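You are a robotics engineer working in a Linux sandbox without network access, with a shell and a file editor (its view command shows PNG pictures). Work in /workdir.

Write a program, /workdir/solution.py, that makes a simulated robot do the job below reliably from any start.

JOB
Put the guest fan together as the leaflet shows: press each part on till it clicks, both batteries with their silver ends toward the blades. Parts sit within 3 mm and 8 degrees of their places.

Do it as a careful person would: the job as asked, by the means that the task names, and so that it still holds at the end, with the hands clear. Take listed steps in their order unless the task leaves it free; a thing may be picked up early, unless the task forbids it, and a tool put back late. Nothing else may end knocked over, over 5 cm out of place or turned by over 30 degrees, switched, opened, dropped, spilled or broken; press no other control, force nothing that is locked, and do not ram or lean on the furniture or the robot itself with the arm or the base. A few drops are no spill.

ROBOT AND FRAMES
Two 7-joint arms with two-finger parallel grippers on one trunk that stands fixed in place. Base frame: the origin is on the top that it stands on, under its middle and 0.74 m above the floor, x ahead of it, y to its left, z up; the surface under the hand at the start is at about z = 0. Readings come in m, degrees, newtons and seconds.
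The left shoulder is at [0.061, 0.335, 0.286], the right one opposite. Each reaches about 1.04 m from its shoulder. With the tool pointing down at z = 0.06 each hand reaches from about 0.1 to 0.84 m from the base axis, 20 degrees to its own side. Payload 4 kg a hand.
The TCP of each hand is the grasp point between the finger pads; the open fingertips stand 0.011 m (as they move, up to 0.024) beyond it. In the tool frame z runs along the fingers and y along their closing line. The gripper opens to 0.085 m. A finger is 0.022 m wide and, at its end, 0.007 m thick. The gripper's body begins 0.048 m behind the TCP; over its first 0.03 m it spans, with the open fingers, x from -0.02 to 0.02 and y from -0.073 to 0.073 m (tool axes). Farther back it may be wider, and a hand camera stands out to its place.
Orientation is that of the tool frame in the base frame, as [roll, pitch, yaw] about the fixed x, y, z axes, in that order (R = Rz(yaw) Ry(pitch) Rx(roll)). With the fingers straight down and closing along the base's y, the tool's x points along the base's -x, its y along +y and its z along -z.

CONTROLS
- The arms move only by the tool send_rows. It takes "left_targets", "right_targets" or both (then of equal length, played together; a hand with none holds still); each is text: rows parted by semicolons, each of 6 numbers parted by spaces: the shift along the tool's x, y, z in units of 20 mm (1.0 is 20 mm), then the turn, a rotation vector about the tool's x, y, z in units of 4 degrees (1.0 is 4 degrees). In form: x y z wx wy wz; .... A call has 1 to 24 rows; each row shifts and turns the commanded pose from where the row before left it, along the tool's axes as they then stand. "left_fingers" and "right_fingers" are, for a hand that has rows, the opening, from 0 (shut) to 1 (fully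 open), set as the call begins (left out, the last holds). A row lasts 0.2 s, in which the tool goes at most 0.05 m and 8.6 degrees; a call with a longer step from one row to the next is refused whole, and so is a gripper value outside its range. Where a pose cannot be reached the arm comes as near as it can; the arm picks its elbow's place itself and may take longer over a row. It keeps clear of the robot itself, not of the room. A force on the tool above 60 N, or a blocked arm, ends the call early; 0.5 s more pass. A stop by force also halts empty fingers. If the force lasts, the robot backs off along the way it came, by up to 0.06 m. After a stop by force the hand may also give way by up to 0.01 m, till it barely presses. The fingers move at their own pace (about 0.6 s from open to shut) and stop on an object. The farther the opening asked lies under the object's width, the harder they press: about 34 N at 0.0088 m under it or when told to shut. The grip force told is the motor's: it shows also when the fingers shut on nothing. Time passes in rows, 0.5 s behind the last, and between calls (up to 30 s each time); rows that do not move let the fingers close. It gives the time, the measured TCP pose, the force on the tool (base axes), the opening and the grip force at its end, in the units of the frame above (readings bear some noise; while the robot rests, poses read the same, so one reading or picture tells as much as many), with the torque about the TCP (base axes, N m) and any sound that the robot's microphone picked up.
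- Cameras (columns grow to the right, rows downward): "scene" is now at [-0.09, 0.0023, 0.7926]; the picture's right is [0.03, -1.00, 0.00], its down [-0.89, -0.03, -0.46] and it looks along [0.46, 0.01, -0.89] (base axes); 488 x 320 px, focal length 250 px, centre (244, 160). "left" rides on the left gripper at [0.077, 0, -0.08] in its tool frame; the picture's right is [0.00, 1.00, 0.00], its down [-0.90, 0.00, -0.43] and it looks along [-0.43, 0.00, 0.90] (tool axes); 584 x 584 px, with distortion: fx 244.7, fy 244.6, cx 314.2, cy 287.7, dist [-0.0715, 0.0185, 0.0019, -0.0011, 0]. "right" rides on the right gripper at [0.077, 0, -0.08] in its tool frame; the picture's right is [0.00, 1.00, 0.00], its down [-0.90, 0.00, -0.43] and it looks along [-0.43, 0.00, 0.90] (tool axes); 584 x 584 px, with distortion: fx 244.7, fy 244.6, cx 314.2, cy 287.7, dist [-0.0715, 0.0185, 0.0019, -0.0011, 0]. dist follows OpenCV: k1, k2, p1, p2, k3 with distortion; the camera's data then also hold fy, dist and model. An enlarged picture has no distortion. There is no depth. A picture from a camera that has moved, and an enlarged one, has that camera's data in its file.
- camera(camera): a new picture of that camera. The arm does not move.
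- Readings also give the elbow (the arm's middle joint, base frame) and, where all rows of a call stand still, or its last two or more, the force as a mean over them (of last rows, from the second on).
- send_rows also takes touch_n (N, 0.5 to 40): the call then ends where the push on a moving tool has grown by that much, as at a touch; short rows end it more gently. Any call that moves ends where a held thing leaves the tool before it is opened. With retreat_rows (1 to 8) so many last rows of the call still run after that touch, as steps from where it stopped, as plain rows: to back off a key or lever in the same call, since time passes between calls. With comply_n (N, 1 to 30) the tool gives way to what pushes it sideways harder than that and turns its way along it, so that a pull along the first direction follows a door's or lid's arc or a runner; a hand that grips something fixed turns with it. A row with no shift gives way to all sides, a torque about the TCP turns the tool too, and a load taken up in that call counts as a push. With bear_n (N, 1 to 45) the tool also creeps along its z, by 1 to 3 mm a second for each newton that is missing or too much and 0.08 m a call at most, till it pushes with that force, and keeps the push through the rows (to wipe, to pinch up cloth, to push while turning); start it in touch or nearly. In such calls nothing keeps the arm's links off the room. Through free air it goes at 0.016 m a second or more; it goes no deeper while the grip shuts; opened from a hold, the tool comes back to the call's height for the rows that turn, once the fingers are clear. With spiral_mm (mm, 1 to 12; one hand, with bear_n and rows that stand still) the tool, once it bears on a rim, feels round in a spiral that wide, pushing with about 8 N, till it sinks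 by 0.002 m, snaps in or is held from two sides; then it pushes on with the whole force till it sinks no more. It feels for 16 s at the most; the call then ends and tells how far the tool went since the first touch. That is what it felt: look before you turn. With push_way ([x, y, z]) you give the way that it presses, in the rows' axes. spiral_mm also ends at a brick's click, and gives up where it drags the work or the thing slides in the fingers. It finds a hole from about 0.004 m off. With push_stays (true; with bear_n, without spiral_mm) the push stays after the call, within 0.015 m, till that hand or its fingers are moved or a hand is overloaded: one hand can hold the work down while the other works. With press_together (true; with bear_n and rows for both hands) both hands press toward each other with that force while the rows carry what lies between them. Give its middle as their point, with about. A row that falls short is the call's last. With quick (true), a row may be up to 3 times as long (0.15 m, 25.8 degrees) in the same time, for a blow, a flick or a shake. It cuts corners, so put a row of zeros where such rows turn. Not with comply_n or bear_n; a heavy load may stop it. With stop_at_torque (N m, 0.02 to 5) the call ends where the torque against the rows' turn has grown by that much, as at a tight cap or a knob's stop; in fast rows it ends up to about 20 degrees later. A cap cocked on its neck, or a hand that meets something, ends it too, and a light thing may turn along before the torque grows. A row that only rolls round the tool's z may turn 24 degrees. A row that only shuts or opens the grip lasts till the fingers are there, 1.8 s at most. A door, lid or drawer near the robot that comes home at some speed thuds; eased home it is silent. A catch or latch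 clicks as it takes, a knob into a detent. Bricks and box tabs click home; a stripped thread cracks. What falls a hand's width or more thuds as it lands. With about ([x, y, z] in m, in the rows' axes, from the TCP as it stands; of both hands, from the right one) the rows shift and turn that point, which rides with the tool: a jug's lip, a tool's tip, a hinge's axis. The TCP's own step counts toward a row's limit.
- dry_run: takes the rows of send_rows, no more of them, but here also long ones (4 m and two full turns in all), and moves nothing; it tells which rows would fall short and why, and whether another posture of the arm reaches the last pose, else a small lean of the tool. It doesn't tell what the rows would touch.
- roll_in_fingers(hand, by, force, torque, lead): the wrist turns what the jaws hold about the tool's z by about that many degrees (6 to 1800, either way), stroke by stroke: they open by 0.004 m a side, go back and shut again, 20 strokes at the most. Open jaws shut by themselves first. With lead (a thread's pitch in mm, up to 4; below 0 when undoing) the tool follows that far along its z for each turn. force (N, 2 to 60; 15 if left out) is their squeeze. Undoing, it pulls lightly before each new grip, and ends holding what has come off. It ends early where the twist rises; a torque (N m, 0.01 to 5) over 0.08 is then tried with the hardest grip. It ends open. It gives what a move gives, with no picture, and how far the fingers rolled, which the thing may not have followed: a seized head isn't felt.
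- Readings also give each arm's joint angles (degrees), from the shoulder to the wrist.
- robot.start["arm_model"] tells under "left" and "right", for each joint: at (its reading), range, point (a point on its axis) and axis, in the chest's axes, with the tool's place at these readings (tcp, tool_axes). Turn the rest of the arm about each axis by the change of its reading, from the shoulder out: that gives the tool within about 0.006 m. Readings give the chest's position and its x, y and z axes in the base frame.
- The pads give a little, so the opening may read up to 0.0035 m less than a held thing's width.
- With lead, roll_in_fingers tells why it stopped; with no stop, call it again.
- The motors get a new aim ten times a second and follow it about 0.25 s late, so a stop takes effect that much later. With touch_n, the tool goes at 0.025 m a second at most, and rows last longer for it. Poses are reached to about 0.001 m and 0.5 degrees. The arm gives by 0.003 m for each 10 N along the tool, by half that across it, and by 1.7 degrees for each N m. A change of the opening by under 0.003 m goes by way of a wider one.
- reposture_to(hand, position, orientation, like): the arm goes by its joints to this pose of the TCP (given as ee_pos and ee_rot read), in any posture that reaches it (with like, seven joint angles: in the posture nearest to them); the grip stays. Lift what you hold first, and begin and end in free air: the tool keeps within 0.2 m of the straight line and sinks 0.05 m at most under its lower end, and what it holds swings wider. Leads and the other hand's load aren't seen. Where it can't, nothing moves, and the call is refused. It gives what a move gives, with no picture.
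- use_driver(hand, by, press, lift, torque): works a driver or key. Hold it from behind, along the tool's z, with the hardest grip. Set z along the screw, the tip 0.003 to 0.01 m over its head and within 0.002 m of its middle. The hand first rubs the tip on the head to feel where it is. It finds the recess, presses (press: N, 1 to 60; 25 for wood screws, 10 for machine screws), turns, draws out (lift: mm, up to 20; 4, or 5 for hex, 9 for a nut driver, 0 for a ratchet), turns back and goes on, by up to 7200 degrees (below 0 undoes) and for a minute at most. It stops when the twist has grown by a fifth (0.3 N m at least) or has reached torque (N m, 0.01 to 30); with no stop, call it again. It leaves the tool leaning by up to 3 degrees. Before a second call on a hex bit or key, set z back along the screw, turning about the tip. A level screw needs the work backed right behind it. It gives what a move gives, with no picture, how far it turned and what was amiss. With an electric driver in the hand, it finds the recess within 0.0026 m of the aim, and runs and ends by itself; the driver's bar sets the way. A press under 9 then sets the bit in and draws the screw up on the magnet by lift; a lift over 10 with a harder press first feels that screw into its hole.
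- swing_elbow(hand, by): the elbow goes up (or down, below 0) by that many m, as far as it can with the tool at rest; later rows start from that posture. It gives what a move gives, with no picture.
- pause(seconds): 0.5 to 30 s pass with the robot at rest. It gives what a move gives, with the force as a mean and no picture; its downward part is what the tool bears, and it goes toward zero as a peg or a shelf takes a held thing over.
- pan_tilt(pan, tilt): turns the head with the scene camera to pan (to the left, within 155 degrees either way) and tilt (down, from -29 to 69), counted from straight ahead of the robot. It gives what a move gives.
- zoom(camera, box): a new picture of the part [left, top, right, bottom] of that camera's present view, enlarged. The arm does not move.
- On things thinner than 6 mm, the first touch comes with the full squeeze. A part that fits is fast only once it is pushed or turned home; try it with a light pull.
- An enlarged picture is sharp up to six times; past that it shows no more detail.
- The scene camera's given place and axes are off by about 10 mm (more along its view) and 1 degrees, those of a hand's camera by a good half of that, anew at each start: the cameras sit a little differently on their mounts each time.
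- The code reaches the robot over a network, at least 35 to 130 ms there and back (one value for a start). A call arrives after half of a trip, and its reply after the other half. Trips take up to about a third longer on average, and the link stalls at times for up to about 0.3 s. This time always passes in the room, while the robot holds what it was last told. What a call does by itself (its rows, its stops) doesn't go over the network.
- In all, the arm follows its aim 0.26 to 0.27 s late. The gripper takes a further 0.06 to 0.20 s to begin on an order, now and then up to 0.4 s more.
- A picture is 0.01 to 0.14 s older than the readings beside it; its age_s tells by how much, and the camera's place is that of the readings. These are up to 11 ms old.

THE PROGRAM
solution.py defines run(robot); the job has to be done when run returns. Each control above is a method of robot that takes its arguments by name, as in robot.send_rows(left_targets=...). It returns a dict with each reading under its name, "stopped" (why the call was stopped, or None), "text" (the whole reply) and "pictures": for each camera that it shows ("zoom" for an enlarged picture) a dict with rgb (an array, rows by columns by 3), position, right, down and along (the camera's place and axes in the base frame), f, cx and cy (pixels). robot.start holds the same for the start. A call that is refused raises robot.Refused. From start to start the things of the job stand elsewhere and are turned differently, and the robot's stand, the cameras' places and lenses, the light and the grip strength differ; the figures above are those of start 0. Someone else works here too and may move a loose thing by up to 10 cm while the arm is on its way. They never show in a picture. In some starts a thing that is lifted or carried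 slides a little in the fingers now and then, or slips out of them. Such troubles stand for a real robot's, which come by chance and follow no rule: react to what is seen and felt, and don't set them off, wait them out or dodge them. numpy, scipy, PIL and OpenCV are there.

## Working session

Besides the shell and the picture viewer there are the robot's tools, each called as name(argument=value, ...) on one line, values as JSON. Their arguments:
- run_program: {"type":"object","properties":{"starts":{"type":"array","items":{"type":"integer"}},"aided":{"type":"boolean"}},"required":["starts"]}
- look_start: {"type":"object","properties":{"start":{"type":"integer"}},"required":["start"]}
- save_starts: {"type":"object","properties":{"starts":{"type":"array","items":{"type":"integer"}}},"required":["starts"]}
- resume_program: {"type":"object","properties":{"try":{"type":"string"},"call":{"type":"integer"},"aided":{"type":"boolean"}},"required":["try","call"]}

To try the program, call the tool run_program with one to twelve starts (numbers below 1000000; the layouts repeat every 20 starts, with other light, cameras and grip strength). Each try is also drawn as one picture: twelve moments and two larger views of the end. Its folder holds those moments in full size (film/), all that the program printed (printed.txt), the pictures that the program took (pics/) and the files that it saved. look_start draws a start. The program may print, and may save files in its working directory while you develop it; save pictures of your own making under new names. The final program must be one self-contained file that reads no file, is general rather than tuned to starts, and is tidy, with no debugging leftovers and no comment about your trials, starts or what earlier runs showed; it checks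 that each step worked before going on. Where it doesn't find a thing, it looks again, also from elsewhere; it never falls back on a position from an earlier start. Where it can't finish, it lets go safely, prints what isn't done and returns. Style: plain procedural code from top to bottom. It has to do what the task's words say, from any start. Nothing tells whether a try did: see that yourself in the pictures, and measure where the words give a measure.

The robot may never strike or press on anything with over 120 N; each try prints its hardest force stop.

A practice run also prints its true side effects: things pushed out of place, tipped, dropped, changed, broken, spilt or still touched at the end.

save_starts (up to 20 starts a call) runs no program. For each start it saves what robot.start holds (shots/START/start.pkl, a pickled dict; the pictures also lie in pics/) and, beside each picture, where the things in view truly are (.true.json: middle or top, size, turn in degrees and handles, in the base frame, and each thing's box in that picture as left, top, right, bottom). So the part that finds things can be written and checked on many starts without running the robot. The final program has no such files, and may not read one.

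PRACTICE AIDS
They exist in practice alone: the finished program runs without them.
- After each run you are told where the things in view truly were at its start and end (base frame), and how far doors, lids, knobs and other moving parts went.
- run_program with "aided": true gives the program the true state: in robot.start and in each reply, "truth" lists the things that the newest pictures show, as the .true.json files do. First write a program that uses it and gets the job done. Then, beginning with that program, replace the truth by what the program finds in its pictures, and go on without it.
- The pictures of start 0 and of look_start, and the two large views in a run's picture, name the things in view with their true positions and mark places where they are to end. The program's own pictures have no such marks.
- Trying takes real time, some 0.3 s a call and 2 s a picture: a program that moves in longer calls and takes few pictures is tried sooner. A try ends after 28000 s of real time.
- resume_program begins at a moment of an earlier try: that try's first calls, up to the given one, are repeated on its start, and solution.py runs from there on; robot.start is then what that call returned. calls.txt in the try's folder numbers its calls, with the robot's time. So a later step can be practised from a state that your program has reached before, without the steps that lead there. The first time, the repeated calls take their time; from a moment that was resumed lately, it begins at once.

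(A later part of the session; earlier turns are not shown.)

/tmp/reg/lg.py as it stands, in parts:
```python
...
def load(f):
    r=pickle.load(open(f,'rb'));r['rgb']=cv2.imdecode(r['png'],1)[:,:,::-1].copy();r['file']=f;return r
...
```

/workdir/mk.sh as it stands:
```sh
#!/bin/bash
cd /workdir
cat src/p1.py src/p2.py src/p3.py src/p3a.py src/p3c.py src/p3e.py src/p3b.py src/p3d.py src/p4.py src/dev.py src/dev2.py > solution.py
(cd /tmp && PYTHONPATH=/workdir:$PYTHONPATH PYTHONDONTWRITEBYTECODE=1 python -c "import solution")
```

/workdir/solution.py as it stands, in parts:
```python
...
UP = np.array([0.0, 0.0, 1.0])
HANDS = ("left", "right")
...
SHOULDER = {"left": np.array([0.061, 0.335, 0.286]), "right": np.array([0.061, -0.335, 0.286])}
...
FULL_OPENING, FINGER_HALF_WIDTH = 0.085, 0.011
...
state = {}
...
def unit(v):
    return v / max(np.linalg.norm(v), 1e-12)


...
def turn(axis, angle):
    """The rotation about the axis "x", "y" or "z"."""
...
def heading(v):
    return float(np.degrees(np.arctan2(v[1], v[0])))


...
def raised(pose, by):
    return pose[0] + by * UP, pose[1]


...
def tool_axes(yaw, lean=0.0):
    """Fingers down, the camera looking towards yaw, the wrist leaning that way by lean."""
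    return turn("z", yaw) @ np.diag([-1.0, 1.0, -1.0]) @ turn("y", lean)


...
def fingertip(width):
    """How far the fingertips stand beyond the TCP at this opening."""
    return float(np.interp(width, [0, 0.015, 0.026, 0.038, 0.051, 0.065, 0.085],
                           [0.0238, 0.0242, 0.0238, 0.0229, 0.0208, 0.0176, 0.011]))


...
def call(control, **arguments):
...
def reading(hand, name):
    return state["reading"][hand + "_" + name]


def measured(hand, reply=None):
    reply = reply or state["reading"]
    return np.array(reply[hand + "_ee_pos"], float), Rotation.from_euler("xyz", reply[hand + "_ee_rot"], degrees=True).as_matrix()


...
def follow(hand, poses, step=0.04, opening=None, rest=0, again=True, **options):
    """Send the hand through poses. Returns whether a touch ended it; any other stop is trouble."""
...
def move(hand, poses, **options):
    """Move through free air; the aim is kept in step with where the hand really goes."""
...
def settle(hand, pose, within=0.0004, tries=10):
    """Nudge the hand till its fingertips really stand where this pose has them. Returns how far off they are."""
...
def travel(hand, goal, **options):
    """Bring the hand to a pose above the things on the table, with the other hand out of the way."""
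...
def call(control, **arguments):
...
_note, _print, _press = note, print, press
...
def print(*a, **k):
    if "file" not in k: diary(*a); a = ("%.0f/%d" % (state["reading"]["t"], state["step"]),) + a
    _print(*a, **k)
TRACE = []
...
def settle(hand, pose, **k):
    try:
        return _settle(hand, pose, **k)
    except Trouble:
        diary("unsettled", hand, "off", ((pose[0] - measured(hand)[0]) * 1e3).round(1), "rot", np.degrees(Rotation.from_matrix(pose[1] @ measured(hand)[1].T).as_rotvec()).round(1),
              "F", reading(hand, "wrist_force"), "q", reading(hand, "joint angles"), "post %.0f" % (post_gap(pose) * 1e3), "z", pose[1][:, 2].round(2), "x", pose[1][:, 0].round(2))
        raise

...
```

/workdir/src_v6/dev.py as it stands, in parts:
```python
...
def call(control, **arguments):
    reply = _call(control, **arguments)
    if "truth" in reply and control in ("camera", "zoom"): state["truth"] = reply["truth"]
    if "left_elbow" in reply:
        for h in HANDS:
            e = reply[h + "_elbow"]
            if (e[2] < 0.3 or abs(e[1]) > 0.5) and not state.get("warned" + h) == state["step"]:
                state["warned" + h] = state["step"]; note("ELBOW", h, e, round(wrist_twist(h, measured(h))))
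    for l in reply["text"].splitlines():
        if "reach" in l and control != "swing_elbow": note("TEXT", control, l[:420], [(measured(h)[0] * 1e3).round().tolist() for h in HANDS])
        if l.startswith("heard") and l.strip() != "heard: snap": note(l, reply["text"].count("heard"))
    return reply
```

```bash
cd /workdir; cat > src/x17.py <<'E'

def boot(robot):
    state.update(robot=robot, reading=robot.start, parked=dict.fromkeys(HANDS, False), mounts={}, held=None, table_middle=0.0, leaflet=None,
                 body=(np.zeros(3), np.eye(3)), things=[], hints={}, last_place=np.zeros(3), step=2, clicked=False, came_loose=False, failed=[], mistaken=[])
    state["aim"] = {hand: measured(hand) for hand in HANDS}
    return min(HANDS, key=lambda h: measured(h)[0][2])
def FF(hand):
    u = unit((SHOULDER[hand] - measured(hand)[0]) * [1, 1, 0]); F = np.array(reading(hand, "wrist_force"))
    return "%.1f,%.1f,%.1f" % (F @ u, F @ np.cross(UP, u), F[2])
def method_A(hand, contact):
    _press(hand, 10, lambda: measured(hand)[0][2] - contact[0][2]); return " ".join(TRACE[-3:])
def method_B(hand, contact, depth=0.0055, ff=0.22, step=0.001):
    follow(hand, [raised(state["aim"][hand], contact[0][2] - measured(hand)[0][2] - 0.001)], step=0.001, touch_n=3, rest=2)
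    start, R = state["aim"][hand]; u = unit((SHOULDER[hand] - start) * [1, 1, 0]); a = FF(hand)
    follow(hand, [(start - depth * UP + ff * depth * u, R)], step=step, rest=3); b = FF(hand)
    follow(hand, [(start, R)], step=0.002)
    return a + ">" + b
def method_C(hand, contact, **o):
    follow(hand, [raised(state["aim"][hand], contact[0][2] - measured(hand)[0][2] - 0.001)], step=0.001, touch_n=3, rest=2)
    a = FF(hand); p0 = measured(hand)[0]
    r = call("send_rows", **{hand + "_targets": "; ".join(["0 0 0 0 0 0"] * 8)}, push_way=(state["aim"][hand][1].T @ -UP).tolist(), **o)
    if not state.get("shown"): state["shown"] = 1; print(r["text"][:60], "...", [l for l in r["text"].splitlines() if ":" not in l[:22]], r["stopped"])
    return a + ">" + FF(hand) + " d%s" % ((measured(hand)[0] - p0) * 1e3).round(1)
def cycle(hand, contact, name, f, n):
    out = []
    for i in range(n):
        settle(hand, raised(contact, 0.008))
        before = state["aim"][hand]
        out.append(f(hand, contact))
        follow(hand, [raised(state["aim"][hand], contact[0][2] + 0.008 - state["aim"][hand][0][2] + 0.004)], step=0.003, rest=2)
        follow(hand, [raised(state["aim"][hand], contact[0][2] + 0.008 - measured(hand)[0][2])], step=0.003, rest=2)
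        if state["came_loose"]: break
    print(name, "POP" * state["came_loose"], len(out), " | ".join(out))
    return state["came_loose"]
def begin(robot):
    hand = boot(robot); contact = measured(hand)
    follow(hand, [raised(contact, 0.01)], step=0.002, rest=2)
    return hand, contact
E
./mk.sh; cat src/x17.py >> solution.py; cat >> solution.py <<'E'
def run(robot):
    hand, contact = begin(robot)
    for name, f, n in (("B", method_B, 6), ("C bear", lambda h, c: method_C(h, c, bear_n=10), 0), ("C comply", lambda h, c: method_C(h, c, bear_n=10, comply_n=1), 3), ("A", method_A, 4)):
        try:
            if n and cycle(hand, contact, name, f, n): break
        except robot.Refused as e: print(name, e)
E
```

```text
(no output)
```

resume_program(try="057_start216", call=174, aided=true)

```text
start 216: the program ran to its end; ended at 348 s after 68 calls; force stops 0; side effects: none; picture: runs/058_start216/film.png
truly, at the start (base frame, m): fan body middle [0.334, 0.065, 0.013], turned -95.0 degrees; fan motor middle [0.214, 0.171, 0.015], turned -100.0 degrees; five-blade rotor middle [0.274, 0.295, 0.016], turned 96.0 degrees; rotor cap middle [0.435, 0.109, 0.006], turned 178.0 degrees; fan guard middle [0.415, 0.322, 0.021], turned 11.0 degrees; blue battery middle [0.504, -0.006, 0.007], turned -47.0 degrees; blue battery middle [0.229, -0.087, 0.007], turned 9.0 degrees; battery cover middle [0.402, -0.214, 0.014], turned -87.0 degrees; switch cap middle [0.26, -0.311, 0.011], turned -164.0 degrees; fan handle tray middle [0.334, -0.237, 0.006], turned -87.0 degrees; guest fan leaflet middle [0.655, 0.07, 0.133], turned -86.0 degrees; fan head tray middle [0.339, 0.342, 0.006], turned -87.0 degrees
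truly, at the end (base frame, m): fan body middle [0.333, 0.063, 0.013], turned -95.0 degrees; fan motor middle [0.34, 0.136, 0.019], turned -32.0 degrees; five-blade rotor middle [0.337, 0.136, 0.032], turned 172.0 degrees; rotor cap middle [0.507, 0.081, 0.006], turned 164.0 degrees; fan guard middle [0.415, 0.322, 0.021], turned 11.0 degrees; blue battery middle [0.504, -0.006, 0.007], turned -47.0 degrees; blue battery middle [0.229, -0.087, 0.007], turned 9.0 degrees; battery cover middle [0.402, -0.214, 0.014], turned -87.0 degrees; fan head tray middle [0.339, 0.342, 0.006], turned -87.0 degrees; guest fan leaflet middle [0.655, 0.07, 0.133], turned -86.0 degrees; fan handle tray middle [0.334, -0.237, 0.006], turned -87.0 degrees
322/2 B  6 0.7,0.6,0.0>0.7,1.7,-0.2 | 0.2,0.3,0.0>-0.9,-0.4,3.3 | 0.1,-0.3,-0.4>-0.5,-0.2,1.4 | -0.3,0.6,-0.1>-0.4,-0.0,0.2 | 0.2,-0.1,-0.6>-0.3,-0.4,0.1 | 0.4,0.2,0.2>-0.9,-0.1,0.1
333/2 t: 333.1
left_ee_pos: [0.4892, 0.4104, 0.5073]
left_ee_rot:  ... ["right joints allow a turn about the tool's z of: [250.0, -190.0]"] None
348/2 C comply POP 2 -0.1,-0.3,0.7>0.5,-0.2,10.7 d[  0.1   1.  -11.2] | 0.9,0.4,0.0>0.7,-1.1,9.9 d[  0.8   0.8 -11.4]
```

```bash
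cd /workdir; ./mk.sh; cat src/x17.py >> solution.py; cat >> solution.py <<'E'
_press18 = press
def press(hand, force, above_seat):
    r = _press18(hand, force, above_seat)
    if state["step"] == 2 and r:
        print("cap", " ".join(TRACE[-4:]), "loose" * state["came_loose"])
        contact = measured(hand); state["clicked"] = False
        follow(hand, [raised(state["aim"][hand], 0.01)], step=0.002, rest=2)
        for name, f, n in (("B", method_B, 5), ("C comply", lambda h, c: method_C(h, c, bear_n=10, comply_n=1), 5), ("A", method_A, 4)):
            if state["came_loose"] or cycle(hand, contact, name, f, n): break
        state["clicked"] = True
    return r
_fit18 = fit_part
def fit_part(step, careful):
    _fit18(step, careful)
    if step >= 2 and state["clicked"]: state["step"] = 9
state["shown"] = 1
E
tail -5 solution.py
```

```text
_fit18 = fit_part
def fit_part(step, careful):
    _fit18(step, careful)
    if step >= 2 and state["clicked"]: state["step"] = 9
state["shown"] = 1
```

run_program(starts=[211,216,219,220], aided=true)

```text
start 211: the program ran to its end; ended at 295 s after 220 calls; force stops 0; side effects: none; picture: runs/059_start211/film.png
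truly, at the start (base frame, m): fan body middle [0.329, 0.083, 0.013], turned 179.0 degrees; fan motor middle [0.526, 0.184, 0.015], turned -133.0 degrees; five-blade rotor middle [0.303, 0.432, 0.016], turned -90.0 degrees; rotor cap middle [0.197, 0.353, 0.006], turned 26.0 degrees; fan guard middle [0.449, 0.439, 0.021], turned 56.0 degrees; blue battery middle [0.502, -0.031, 0.007], turned 11.0 degrees; blue battery middle [0.285, -0.264, 0.012], turned -58.0 degrees; battery cover middle [0.283, -0.144, 0.014], turned 115.0 degrees; switch cap middle [0.19, -0.081, 0.006], turned -43.0 degrees; fan head tray middle [0.371, 0.395, 0.006], turned -90.0 degrees; fan handle tray middle [0.347, -0.188, 0.006], turned -87.0 degrees; guest fan leaflet middle [0.663, 0.171, 0.133], turned -91.0 degrees
truly, at the end (base frame, m): fan body middle [0.329, 0.083, 0.013], turned 180.0 degrees; fan motor middle [0.402, 0.083, 0.019], turned -165.0 degrees; five-blade rotor middle [0.402, 0.08, 0.032], turned -99.0 degrees; rotor cap middle [0.402, 0.084, 0.045], turned 55.0 degrees; fan guard middle [0.449, 0.439, 0.021], turned 56.0 degrees; blue battery middle [0.502, -0.031, 0.007], turned 11.0 degrees; blue battery middle [0.285, -0.264, 0.012], turned -58.0 degrees; battery cover middle [0.283, -0.144, 0.014], turned 115.0 degrees
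262/2 cap 1.3:1,-0,1* 1.3:1,-0,2* 
285/2 B POP 2 -0.3,0.2,1.1>0.1,-0.7,9.4 | 0.2,-0.5,1.6>-0.4,-0.8,8.7
294/10 Not done: a part was heard to pop out of its clips after it had clicked in.

start 216: the program ran to its end; ended at 342 s after 236 calls; force stops 0; side effects: none; picture: runs/059_start216/film.png
truly, at the start (base frame, m): fan body middle [0.334, 0.065, 0.013], turned -95.0 degrees; fan motor middle [0.214, 0.171, 0.015], turned -100.0 degrees; five-blade rotor middle [0.274, 0.295, 0.016], turned 96.0 degrees; rotor cap middle [0.435, 0.109, 0.006], turned 178.0 degrees; fan guard middle [0.415, 0.322, 0.021], turned 11.0 degrees; blue battery middle [0.504, -0.006, 0.007], turned -47.0 degrees; blue battery middle [0.229, -0.087, 0.007], turned 9.0 degrees; battery cover middle [0.402, -0.214, 0.014], turned -87.0 degrees; switch cap middle [0.26, -0.311, 0.011], turned -164.0 degrees; fan handle tray middle [0.334, -0.237, 0.006], turned -87.0 degrees; guest fan leaflet middle [0.655, 0.07, 0.133], turned -86.0 degrees; fan head tray middle [0.339, 0.342, 0.006], turned -87.0 degrees
truly, at the end (base frame, m): fan body middle [0.334, 0.066, 0.013], turned -95.0 degrees; fan motor middle [0.341, 0.139, 0.019], turned -31.0 degrees; five-blade rotor middle [0.338, 0.139, 0.032], turned 172.0 degrees; rotor cap middle [0.341, 0.139, 0.044], turned -83.0 degrees; fan guard middle [0.415, 0.322, 0.021], turned 11.0 degrees; blue battery middle [0.504, -0.006, 0.007], turned -47.0 degrees; blue battery middle [0.229, -0.087, 0.007], turned 9.0 degrees; battery cover middle [0.402, -0.214, 0.014], turned -87.0 degrees
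250/2 cap -0.2:-1,-0,8 -0.2:1,-2,9 -0.6:2,1,11* -0.3:-0,0,1* 
317/2 B  5 -0.0,-0.1,2.7>0.5,-0.3,10.5 | 0.4,0.1,3.0>1.0,0.0,8.6 | -0.7,-0.3,2.4>1.2,0.7,10.7 | 0.3,-0.9,1.4>2.2,-1.8,10.4 | 0.1,-0.2,2.7>0.7,0.3,8.2
331/2 C comply POP 1 -0.9,0.1,0.7>0.9,-0.8,9.1 d[ 0.1  0.6 -0.8]
342/10 Not done: a part was heard to pop out of its clips after it had clicked in.

start 219: the program ran to its end; ended at 316 s after 249 calls; force stops 0; side effects: none; picture: runs/059_start219/film.png
truly, at the start (base frame, m): fan body middle [0.358, -0.04, 0.013], turned -90.0 degrees; fan motor middle [0.355, 0.147, 0.02], turned -14.0 degrees; five-blade rotor middle [0.263, 0.276, 0.016], turned 162.0 degrees; rotor cap middle [0.231, -0.043, 0.006], turned 11.0 degrees; fan guard middle [0.412, 0.251, 0.021], turned -91.0 degrees; blue battery middle [0.456, -0.017, 0.007], turned 177.0 degrees; blue battery middle [0.255, -0.117, 0.007], turned -138.0 degrees; battery cover middle [0.464, -0.36, 0.014], turned 64.0 degrees; switch cap middle [0.39, -0.317, 0.011], turned 88.0 degrees; fan head tray middle [0.347, 0.242, 0.006], turned -91.0 degrees; guest fan leaflet middle [0.637, 0.092, 0.133], turned -90.0 degrees; fan handle tray middle [0.377, -0.322, 0.006], turned -93.0 degrees
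truly, at the end (base frame, m): fan body middle [0.359, -0.04, 0.013], turned -91.0 degrees; fan motor middle [0.36, 0.033, 0.019], turned 2.0 degrees; five-blade rotor middle [0.359, 0.03, 0.032], turned -111.0 degrees; rotor cap middle [0.36, 0.033, 0.044], turned -61.0 degrees; fan guard middle [0.412, 0.251, 0.021], turned -91.0 degrees; blue battery middle [0.456, -0.017, 0.007], turned 177.0 degrees; blue battery middle [0.255, -0.117, 0.007], turned -138.0 degrees; battery cover middle [0.464, -0.36, 0.014], turned 64.0 degrees; switch cap middle [0.39, -0.317, 0.011], turned 88.0 degrees
200/2 Trying again: the rotor cap is no longer where it was
288/2 cap 0.7:0,0,7 -0.2:-0,1,8 -0.6:1,-1,9* -0.2:-1,-1,3* 
307/2 B POP 1 0.4,0.7,0.0>0.0,-1.0,12.1
316/10 Not done: a part was heard to pop out of its clips after it had clicked in.

start 220: the program ran to its end; ended at 337 s after 252 calls; force stops 0; side effects: none; picture: runs/059_start220/film.png
truly, at the start (base frame, m): fan body middle [0.274, 0.043, 0.013], turned -12.0 degrees; fan motor middle [0.2, 0.162, 0.015], turned -36.0 degrees; five-blade rotor middle [0.301, 0.343, 0.016], turned -105.0 degrees; rotor cap middle [0.451, 0.095, 0.006], turned 92.0 degrees; fan guard middle [0.436, 0.305, 0.021], turned -90.0 degrees; blue battery middle [0.361, -0.285, 0.012], turned -111.0 degrees; blue battery middle [0.466, -0.041, 0.007], turned -99.0 degrees; battery cover middle [0.31, -0.097, 0.009], turned -30.0 degrees; switch cap middle [0.46, -0.112, 0.006], turned 24.0 degrees; fan head tray middle [0.371, 0.295, 0.006], turned -90.0 degrees; guest fan leaflet middle [0.626, -0.011, 0.133], turned -91.0 degrees; fan handle tray middle [0.335, -0.306, 0.006], turned -92.0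 degrees
truly, at the end (base frame, m): fan body middle [0.276, 0.041, 0.013], turned -11.0 degrees; fan motor middle [0.205, 0.055, 0.019], turned -47.0 degrees; five-blade rotor middle [0.205, 0.052, 0.032], turned -79.0 degrees; rotor cap middle [0.205, 0.055, 0.044], turned 54.0 degrees; fan guard middle [0.436, 0.305, 0.021], turned -90.0 degrees; blue battery middle [0.361, -0.285, 0.012], turned -111.0 degrees; blue battery middle [0.466, -0.041, 0.007], turned -99.0 degrees; battery cover middle [0.31, -0.097, 0.009], turned -30.0 degrees; switch cap middle [0.46, -0.112, 0.006], turned 24.0 degrees
194/2 Trying again: the rotor cap is no longer held
296/2 cap -0.0:-2,1,8 -0.0:0,-1,8 -0.7:-1,-0,10* -0.2:-1,-0,1* 
327/2 B POP 2 0.4,0.1,1.5>0.4,0.7,18.9 | 0.9,0.1,1.2>0.2,-0.3,15.5
337/10 Not done: a part was heard to pop out of its clips after it had clicked in.
```

```bash
cd /workdir; grep -E "pressed|heard| set |held rotor cap" runs/059_start211/diary.txt | cut -c1-200; for d in runs/057* runs/059*; do grep -h "set rotor cap" $d/diary.txt | cut -c1-60; done; tail -32 runs/059_start211/calls.txt | head -0; python - <<'E'
import pickle,glob
for f in sorted(glob.glob('runs/059_start211/log*.pkl'))[-3:]:
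    r=pickle.load(open(f,'rb')); print(f[-16:],r['t'],[(t['name'][:9],t['centre'][2],t['tilt']) for t in r['truth'] if abs(t['centre'][0]-0.402)<0.01 and abs(t['centre'][1]-0.083)<0.01])
E
```

```text
127 0 pressed True right 0.9:0,-1,-0 0.6:0,-1,2 0.8:-1,0,3 -0.4:-0,-1,3* -0.4:0,0,0*
177 1 set rotor 4.2 [0.1, -0.2, -0.9]
191 1 pressed True left 0.5:0,0,0* 0.5:0,0,0*
223 2 held rotor cap 0.81 [-0.3  0.4  0.1  0.3] T[-0.7  0.7  0.3] yaw25 tilt0 w20.7
229 2 held rotor cap 0.83 [-0.4  0.4  0.1  0.1] T[-0.7  0.6  1. ] yaw25 tilt0 w20.7
234 2 held rotor cap 0.82 [-0.4  0.4  0.   0.2] T[-0.   0.9  0.8] yaw25 tilt0 w20.7
243 2 set rotor cap 1.2 [-0.4, -0.3, 1.3]
262 2 pressed True right 1.3:1,-0,1* 1.3:1,-0,2*
280 2 heard: pop 1
294 10 Not done: a part was heard to pop out of its clips after it had clicked in.
243 2 set rotor cap 1.5 [-0.3, -0.2, 0.2]
213 2 set rotor cap 2.3 [-0.1, 0.9, 0.2]
199 2 set rotor cap 1.9 [-0.1, 0.1, -0.6]
316 2 set rotor cap 1.8 [1.0, -0.2, -0.7]
214 2 set rotor cap 2.1 [-0.7, -0.5, 0.3]
213 2 set rotor cap 1.6 [-0.4, 0.0, 0.1]
243 2 set rotor cap 1.2 [-0.4, -0.3, 1.3]
213 2 set rotor cap 1.9 [-0.6, -0.4, 0.4]
261 2 set rotor cap 1.5 [-0.1, 0.0, -0.2]
268 2 set rotor cap 1.4 [0.2, 0.0, 0.1]
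/log035_held.pkl 228.8 [('fan motor', 0.019, 0), ('five-blad', 0.032, 0)]
/log036_seat.pkl 233.6 [('fan motor', 0.019, 0), ('five-blad', 0.032, 0), ('rotor cap', 0.054, 0)]
/log037_held.pkl 233.6 [('fan motor', 0.019, 0), ('five-blad', 0.032, 0), ('rotor cap', 0.054, 0)]
```

```bash
cd /workdir; for s in 211 216 219 220; do d=runs/059_start$s; t=$(grep "heard: pop" $d/diary.txt | head -1 | cut -d' ' -f1); e=$(grep "POP" $d/printed.txt | cut -d/ -f1); echo "$s pop $t end $e: $(awk -v a=$t -v e=$e '$2>a-9 && $2<e+1{printf "%s ", $2}' $d/calls.txt)"; done; awk '$2>234 && $2<264{printf "%s ", $2}' runs/059_start211/calls.txt
```

```text
211 pop 280 end 285: 271.5 273.5 274.9 277.6 280.1 281.2 283.2 284.8 285.8 
216 pop 328 end 331: 319.3 320.2 321.1 321.9 322.8 325.6 327.9 330.1 331.4 
219 pop 303 end 307: 294.3 295.2 296.0 296.7 297.5 300.3 302.6 303.8 305.8 307.2 
220 pop 322 end 327: 313.6 314.4 315.3 316.1 316.9 319.7 322.1 323.3 325.2 326.6 327.8 
234.7 235.5 236.2 237.0 237.8 238.7 239.5 240.2 242.8 244.5 245.9 246.7 247.9 249.6 250.4 251.2 251.9 252.7 253.5 254.3 255.0 255.8 256.6 257.4 261.3 262.3 
```

```bash
cd /workdir; sed -i 's/ and l.strip() != "heard: snap": note(l, reply\["text"\].count("heard"))/: note(l, control, [round(reply[h + "_wrist_force"][2]) for h in HANDS] if "left_elbow" in reply else "")/' src/dev.py; ./mk.sh; cat src/x17.py >> solution.py; cat >> solution.py <<'E'
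def F3(hand): return np.array(reading(hand, "wrist_force"))
def run(robot):
    boot(robot); state["step"] = 0
    for hand, spot in (("right", (0.42, -0.06)), ("left", (0.26, 0.09))):
        R = tool_axes(heading(np.r_[spot, 0] - SHOULDER[hand]) + 180, 8) @ turn("x", 8)
        tool = (np.r_[spot, 0] - R @ [-FINGER_HALF_WIDTH * np.sign(R[2, 0]), -0.006 * np.sign(R[2, 1]), fingertip(0)], R)
        travel(hand, raised(tool, 0.07), opening=0, rest=2); move(hand, [raised(tool, 0.01)], step=0.01, rest=2); settle(hand, raised(tool, 0.01))
        follow(hand, [raised(state["aim"][hand], -0.012)], step=0.001, touch_n=3, rest=3)
        u = unit((SHOULDER[hand] - tool[0]) * [1, 1, 0]); v = np.cross(UP, u)
        def go(d, n, label, rest=4):
            out = []
            for _ in range(n):
                follow(hand, [(state["aim"][hand][0] + d, state["aim"][hand][1])], step=0.0005, rest=rest); out.append(FF(hand))
            print(hand, label, " ".join(out))
        go(0.0007 * (-UP + 0.22 * u), 7, "load")
        go(np.zeros(3), 6, "still")
        go(0.00002 * -UP, 6, "tiny")
        go(0.0001 * v, 6, "+v"); go(-0.0001 * v, 6, "-v")
        go(0.0001 * u, 6, "+u"); go(-0.0001 * u, 6, "-u")
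        go(0.0002 * (-UP + 0.22 * u), 12, "fine")
        follow(hand, [raised(state["aim"][hand], 0.03)], step=0.003)
E
```

```text
(no output)
```

run_program(starts=[216], aided=true)

```text
start 216: the program ran to its end; ended at 235 s after 129 calls; force stops 0; side effects: none; picture: runs/060_start216/film.png
truly, at the start (base frame, m): fan body middle [0.334, 0.065, 0.013], turned -95.0 degrees; fan motor middle [0.214, 0.171, 0.015], turned -100.0 degrees; five-blade rotor middle [0.274, 0.295, 0.016], turned 96.0 degrees; rotor cap middle [0.435, 0.109, 0.006], turned 178.0 degrees; fan guard middle [0.415, 0.322, 0.021], turned 11.0 degrees; blue battery middle [0.504, -0.006, 0.007], turned -47.0 degrees; blue battery middle [0.229, -0.087, 0.007], turned 9.0 degrees; battery cover middle [0.402, -0.214, 0.014], turned -87.0 degrees; switch cap middle [0.26, -0.311, 0.011], turned -164.0 degrees; fan handle tray middle [0.334, -0.237, 0.006], turned -87.0 degrees; guest fan leaflet middle [0.655, 0.07, 0.133], turned -86.0 degrees; fan head tray middle [0.339, 0.342, 0.006], turned -87.0 degrees
truly, at the end (base frame, m): fan body middle [0.334, 0.065, 0.013], turned -95.0 degrees; fan motor middle [0.214, 0.171, 0.015], turned -100.0 degrees; five-blade rotor middle [0.274, 0.295, 0.016], turned 96.0 degrees; rotor cap middle [0.435, 0.109, 0.006], turned 178.0 degrees; fan guard middle [0.415, 0.322, 0.021], turned 11.0 degrees; blue battery middle [0.504, -0.006, 0.007], turned -47.0 degrees; blue battery middle [0.229, -0.087, 0.007], turned 9.0 degrees; battery cover middle [0.402, -0.214, 0.014], turned -87.0 degrees; fan head tray middle [0.339, 0.342, 0.006], turned -87.0 degrees; fan handle tray middle [0.334, -0.237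, 0.006], turned -87.0 degrees; guest fan leaflet middle [0.655, 0.07, 0.133], turned -86.0 degrees
34/0 right load 0.7,-0.4,2.7 0.6,-0.1,3.1 -0.6,1.2,4.4 -0.0,1.8,4.8 0.3,-0.4,6.9 1.1,0.7,8.7 1.4,0.5,8.2
44/0 right still 1.0,0.8,8.5 1.2,0.3,8.9 1.8,0.8,8.4 1.2,1.1,8.0 1.5,1.5,8.1 0.4,0.2,8.5
54/0 right tiny 1.0,0.6,8.5 0.9,0.8,8.0 0.4,1.1,8.7 1.1,0.8,8.9 0.9,0.6,9.0 0.8,0.4,8.3
64/0 right +v 1.3,1.3,8.8 1.7,-0.1,8.7 1.1,1.1,7.9 1.6,0.9,8.3 0.5,1.4,7.3 1.7,0.6,9.1
74/0 right -v 1.1,0.7,8.0 0.7,0.9,7.7 0.8,-0.4,8.7 2.0,-0.0,7.7 2.2,-0.2,7.8 0.7,0.2,7.8
84/0 right +u 1.0,1.4,8.1 0.3,0.1,8.3 1.2,1.4,7.9 0.3,0.2,8.6 1.7,-0.4,8.4 0.6,0.6,7.7
93/0 right -u 0.7,0.7,9.0 0.4,0.2,7.9 0.6,1.1,8.0 1.0,1.0,8.6 1.1,0.0,8.8 1.3,0.7,7.9
113/0 right fine 2.0,-0.3,7.7 2.5,0.7,10.5 0.8,1.4,9.9 -0.2,1.5,10.4 0.7,2.1,9.9 1.8,1.2,10.1 3.5,0.2,13.0 2.4,-0.3,13.4 -0.1,-0.1,11.5 -0.5,0.4,12.2 0.3,-0.2,12.3 1.3,0.0,14.2
153/0 left load -1.2,0.4,3.0 -0.9,0.3,3.7 -0.9,-0.0,6.9 -0.7,0.2,8.6 0.3,0.5,9.8 -0.6,1.9,13.0 -1.0,1.2,13.4
163/0 left still -1.0,0.5,14.1 -1.4,0.2,13.7 -0.9,0.8,12.9 -0.9,1.3,13.6 -1.0,2.2,13.0 0.0,1.1,13.5
173/0 left tiny -1.7,1.5,14.0 -0.8,1.3,13.4 -1.2,1.0,13.4 0.2,0.9,13.5 -1.8,1.6,12.5 -0.2,1.2,13.0
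183/0 left +v -0.0,1.1,13.5 -1.2,2.5,13.9 -1.3,0.8,13.6 -0.9,1.3,14.0 -0.2,0.1,13.7 -0.7,1.1,13.1
193/0 left -v -0.4,0.9,13.0 -0.1,1.4,14.0 -0.7,2.0,13.3 -0.4,1.4,13.2 -0.6,1.6,14.3 -1.5,1.2,13.5
203/0 left +u -0.5,0.8,13.7 -1.3,1.4,14.7 -0.3,0.7,13.5 -1.0,1.2,13.3 -0.4,1.4,14.3 -0.2,1.3,12.8
212/0 left -u -1.5,1.6,12.9 -0.9,1.6,14.1 -1.6,2.2,13.0 -1.1,1.8,12.8 -0.7,0.7,12.8 -0.1,-0.0,13.7
232/0 left fine -0.3,1.3,13.3 -0.5,1.8,14.6 -0.7,1.0,17.6 0.1,0.4,17.3 -0.4,0.7,17.1 0.2,1.3,16.3 0.2,0.7,20.5 -0.4,-0.6,20.7 -0.8,0.4,19.8 -1.4,0.2,21.6 -0.3,0.6,21.4 -0.7,1.4,23.7
```

```bash
cd /workdir && ls && wc -l src/*.py && cat mk.sh && cat final.py
```

```text
ba.py
ba2.py
ba3.py
base.py
base2.py
batv.py
bst.py
cal0.pkl
devutil.py
endv.py
fall.py
final.py
final_v1.py
fitbody.py
fitbody2.py
fitdim.py
gaps.py
gaps2.py
geo1.py
geo2.py
geo3.py
geo4.py
lay.py
lg.py
m.png
m2.png
mk.sh
mont.py
mos.py
ovl.py
pics
pst.py
reach.py
runs
shots
solution.py
src
src_v1
src_v2
src_v3
src_v4
src_v5
src_v6
start0
tbody.py
tfall.py
theld.py
tpart.py
tsv.py
tsv2.py
tsv3.py
tsv4.py
tv.py
    78 src/aid.py
    26 src/dev.py
    51 src/dev2.py
   376 src/p1.py
    70 src/p2.py
   311 src/p3.py
   242 src/p3a.py
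    66 src/p3b.py
   145 src/p3c.py
   113 src/p3d.py
   165 src/p3e.py
   593 src/p4.py
   104 src/x1.py
    32 src/x10.py
     7 src/x11.py
    44 src/x12.py
    22 src/x13.py
    26 src/x14.py
    20 src/x15.py
    57 src/x16.py
    38 src/x17.py
   101 src/x2.py
    87 src/x3.py
    19 src/x4.py
    19 src/x5.py
    11 src/x6.py
    14 src/x7.py
    17 src/x8.py
    77 src/x9.py
  2931 total
#!/bin/bash
cd /workdir
cat src/p1.py src/p2.py src/p3.py src/p3a.py src/p3c.py src/p3e.py src/p3b.py src/p3d.py src/p4.py src/dev.py src/dev2.py > solution.py
(cd /tmp && PYTHONPATH=/workdir:$PYTHONPATH PYTHONDONTWRITEBYTECODE=1 python -c "import solution")
import re,subprocess,sys,os
s="".join(open('/workdir/src/%s.py'%n).read() for n in "p1 p2 p3 p3a p3c p3e p3b p3d p4".split())
s=re.sub(r'(?m)^ *(if .*: )?(note|log|log_fit|log_found|log_held|log_seat|log_survey|trace)\(.*\)\n','',s)
s=re.sub(r',\n +name=\(kind, yaw, lean, shift, width\)\)',')',s)
s=re.sub(r',\n +name=\(kind, "tipped".*\)\)\n',')\n',s)
assert not re.search(r'[^.\w](note|log_\w+|trace|diary)\(|[^.]\blog\(|"name"|name=',s), re.search(r'[^.\w](note|log_\w+|trace|diary)\(|[^.]\blog\(|"name"|name=',s)
open('/workdir/solution.py','w').write(s)
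subprocess.run([sys.executable,'-c','import solution'],cwd='/tmp',env=dict(os.environ,PYTHONPATH='/workdir:'+os.environ.get('PYTHONPATH',''),PYTHONDONTWRITEBYTECODE='1'),check=True)
print(len(s.splitlines()),'lines')
```

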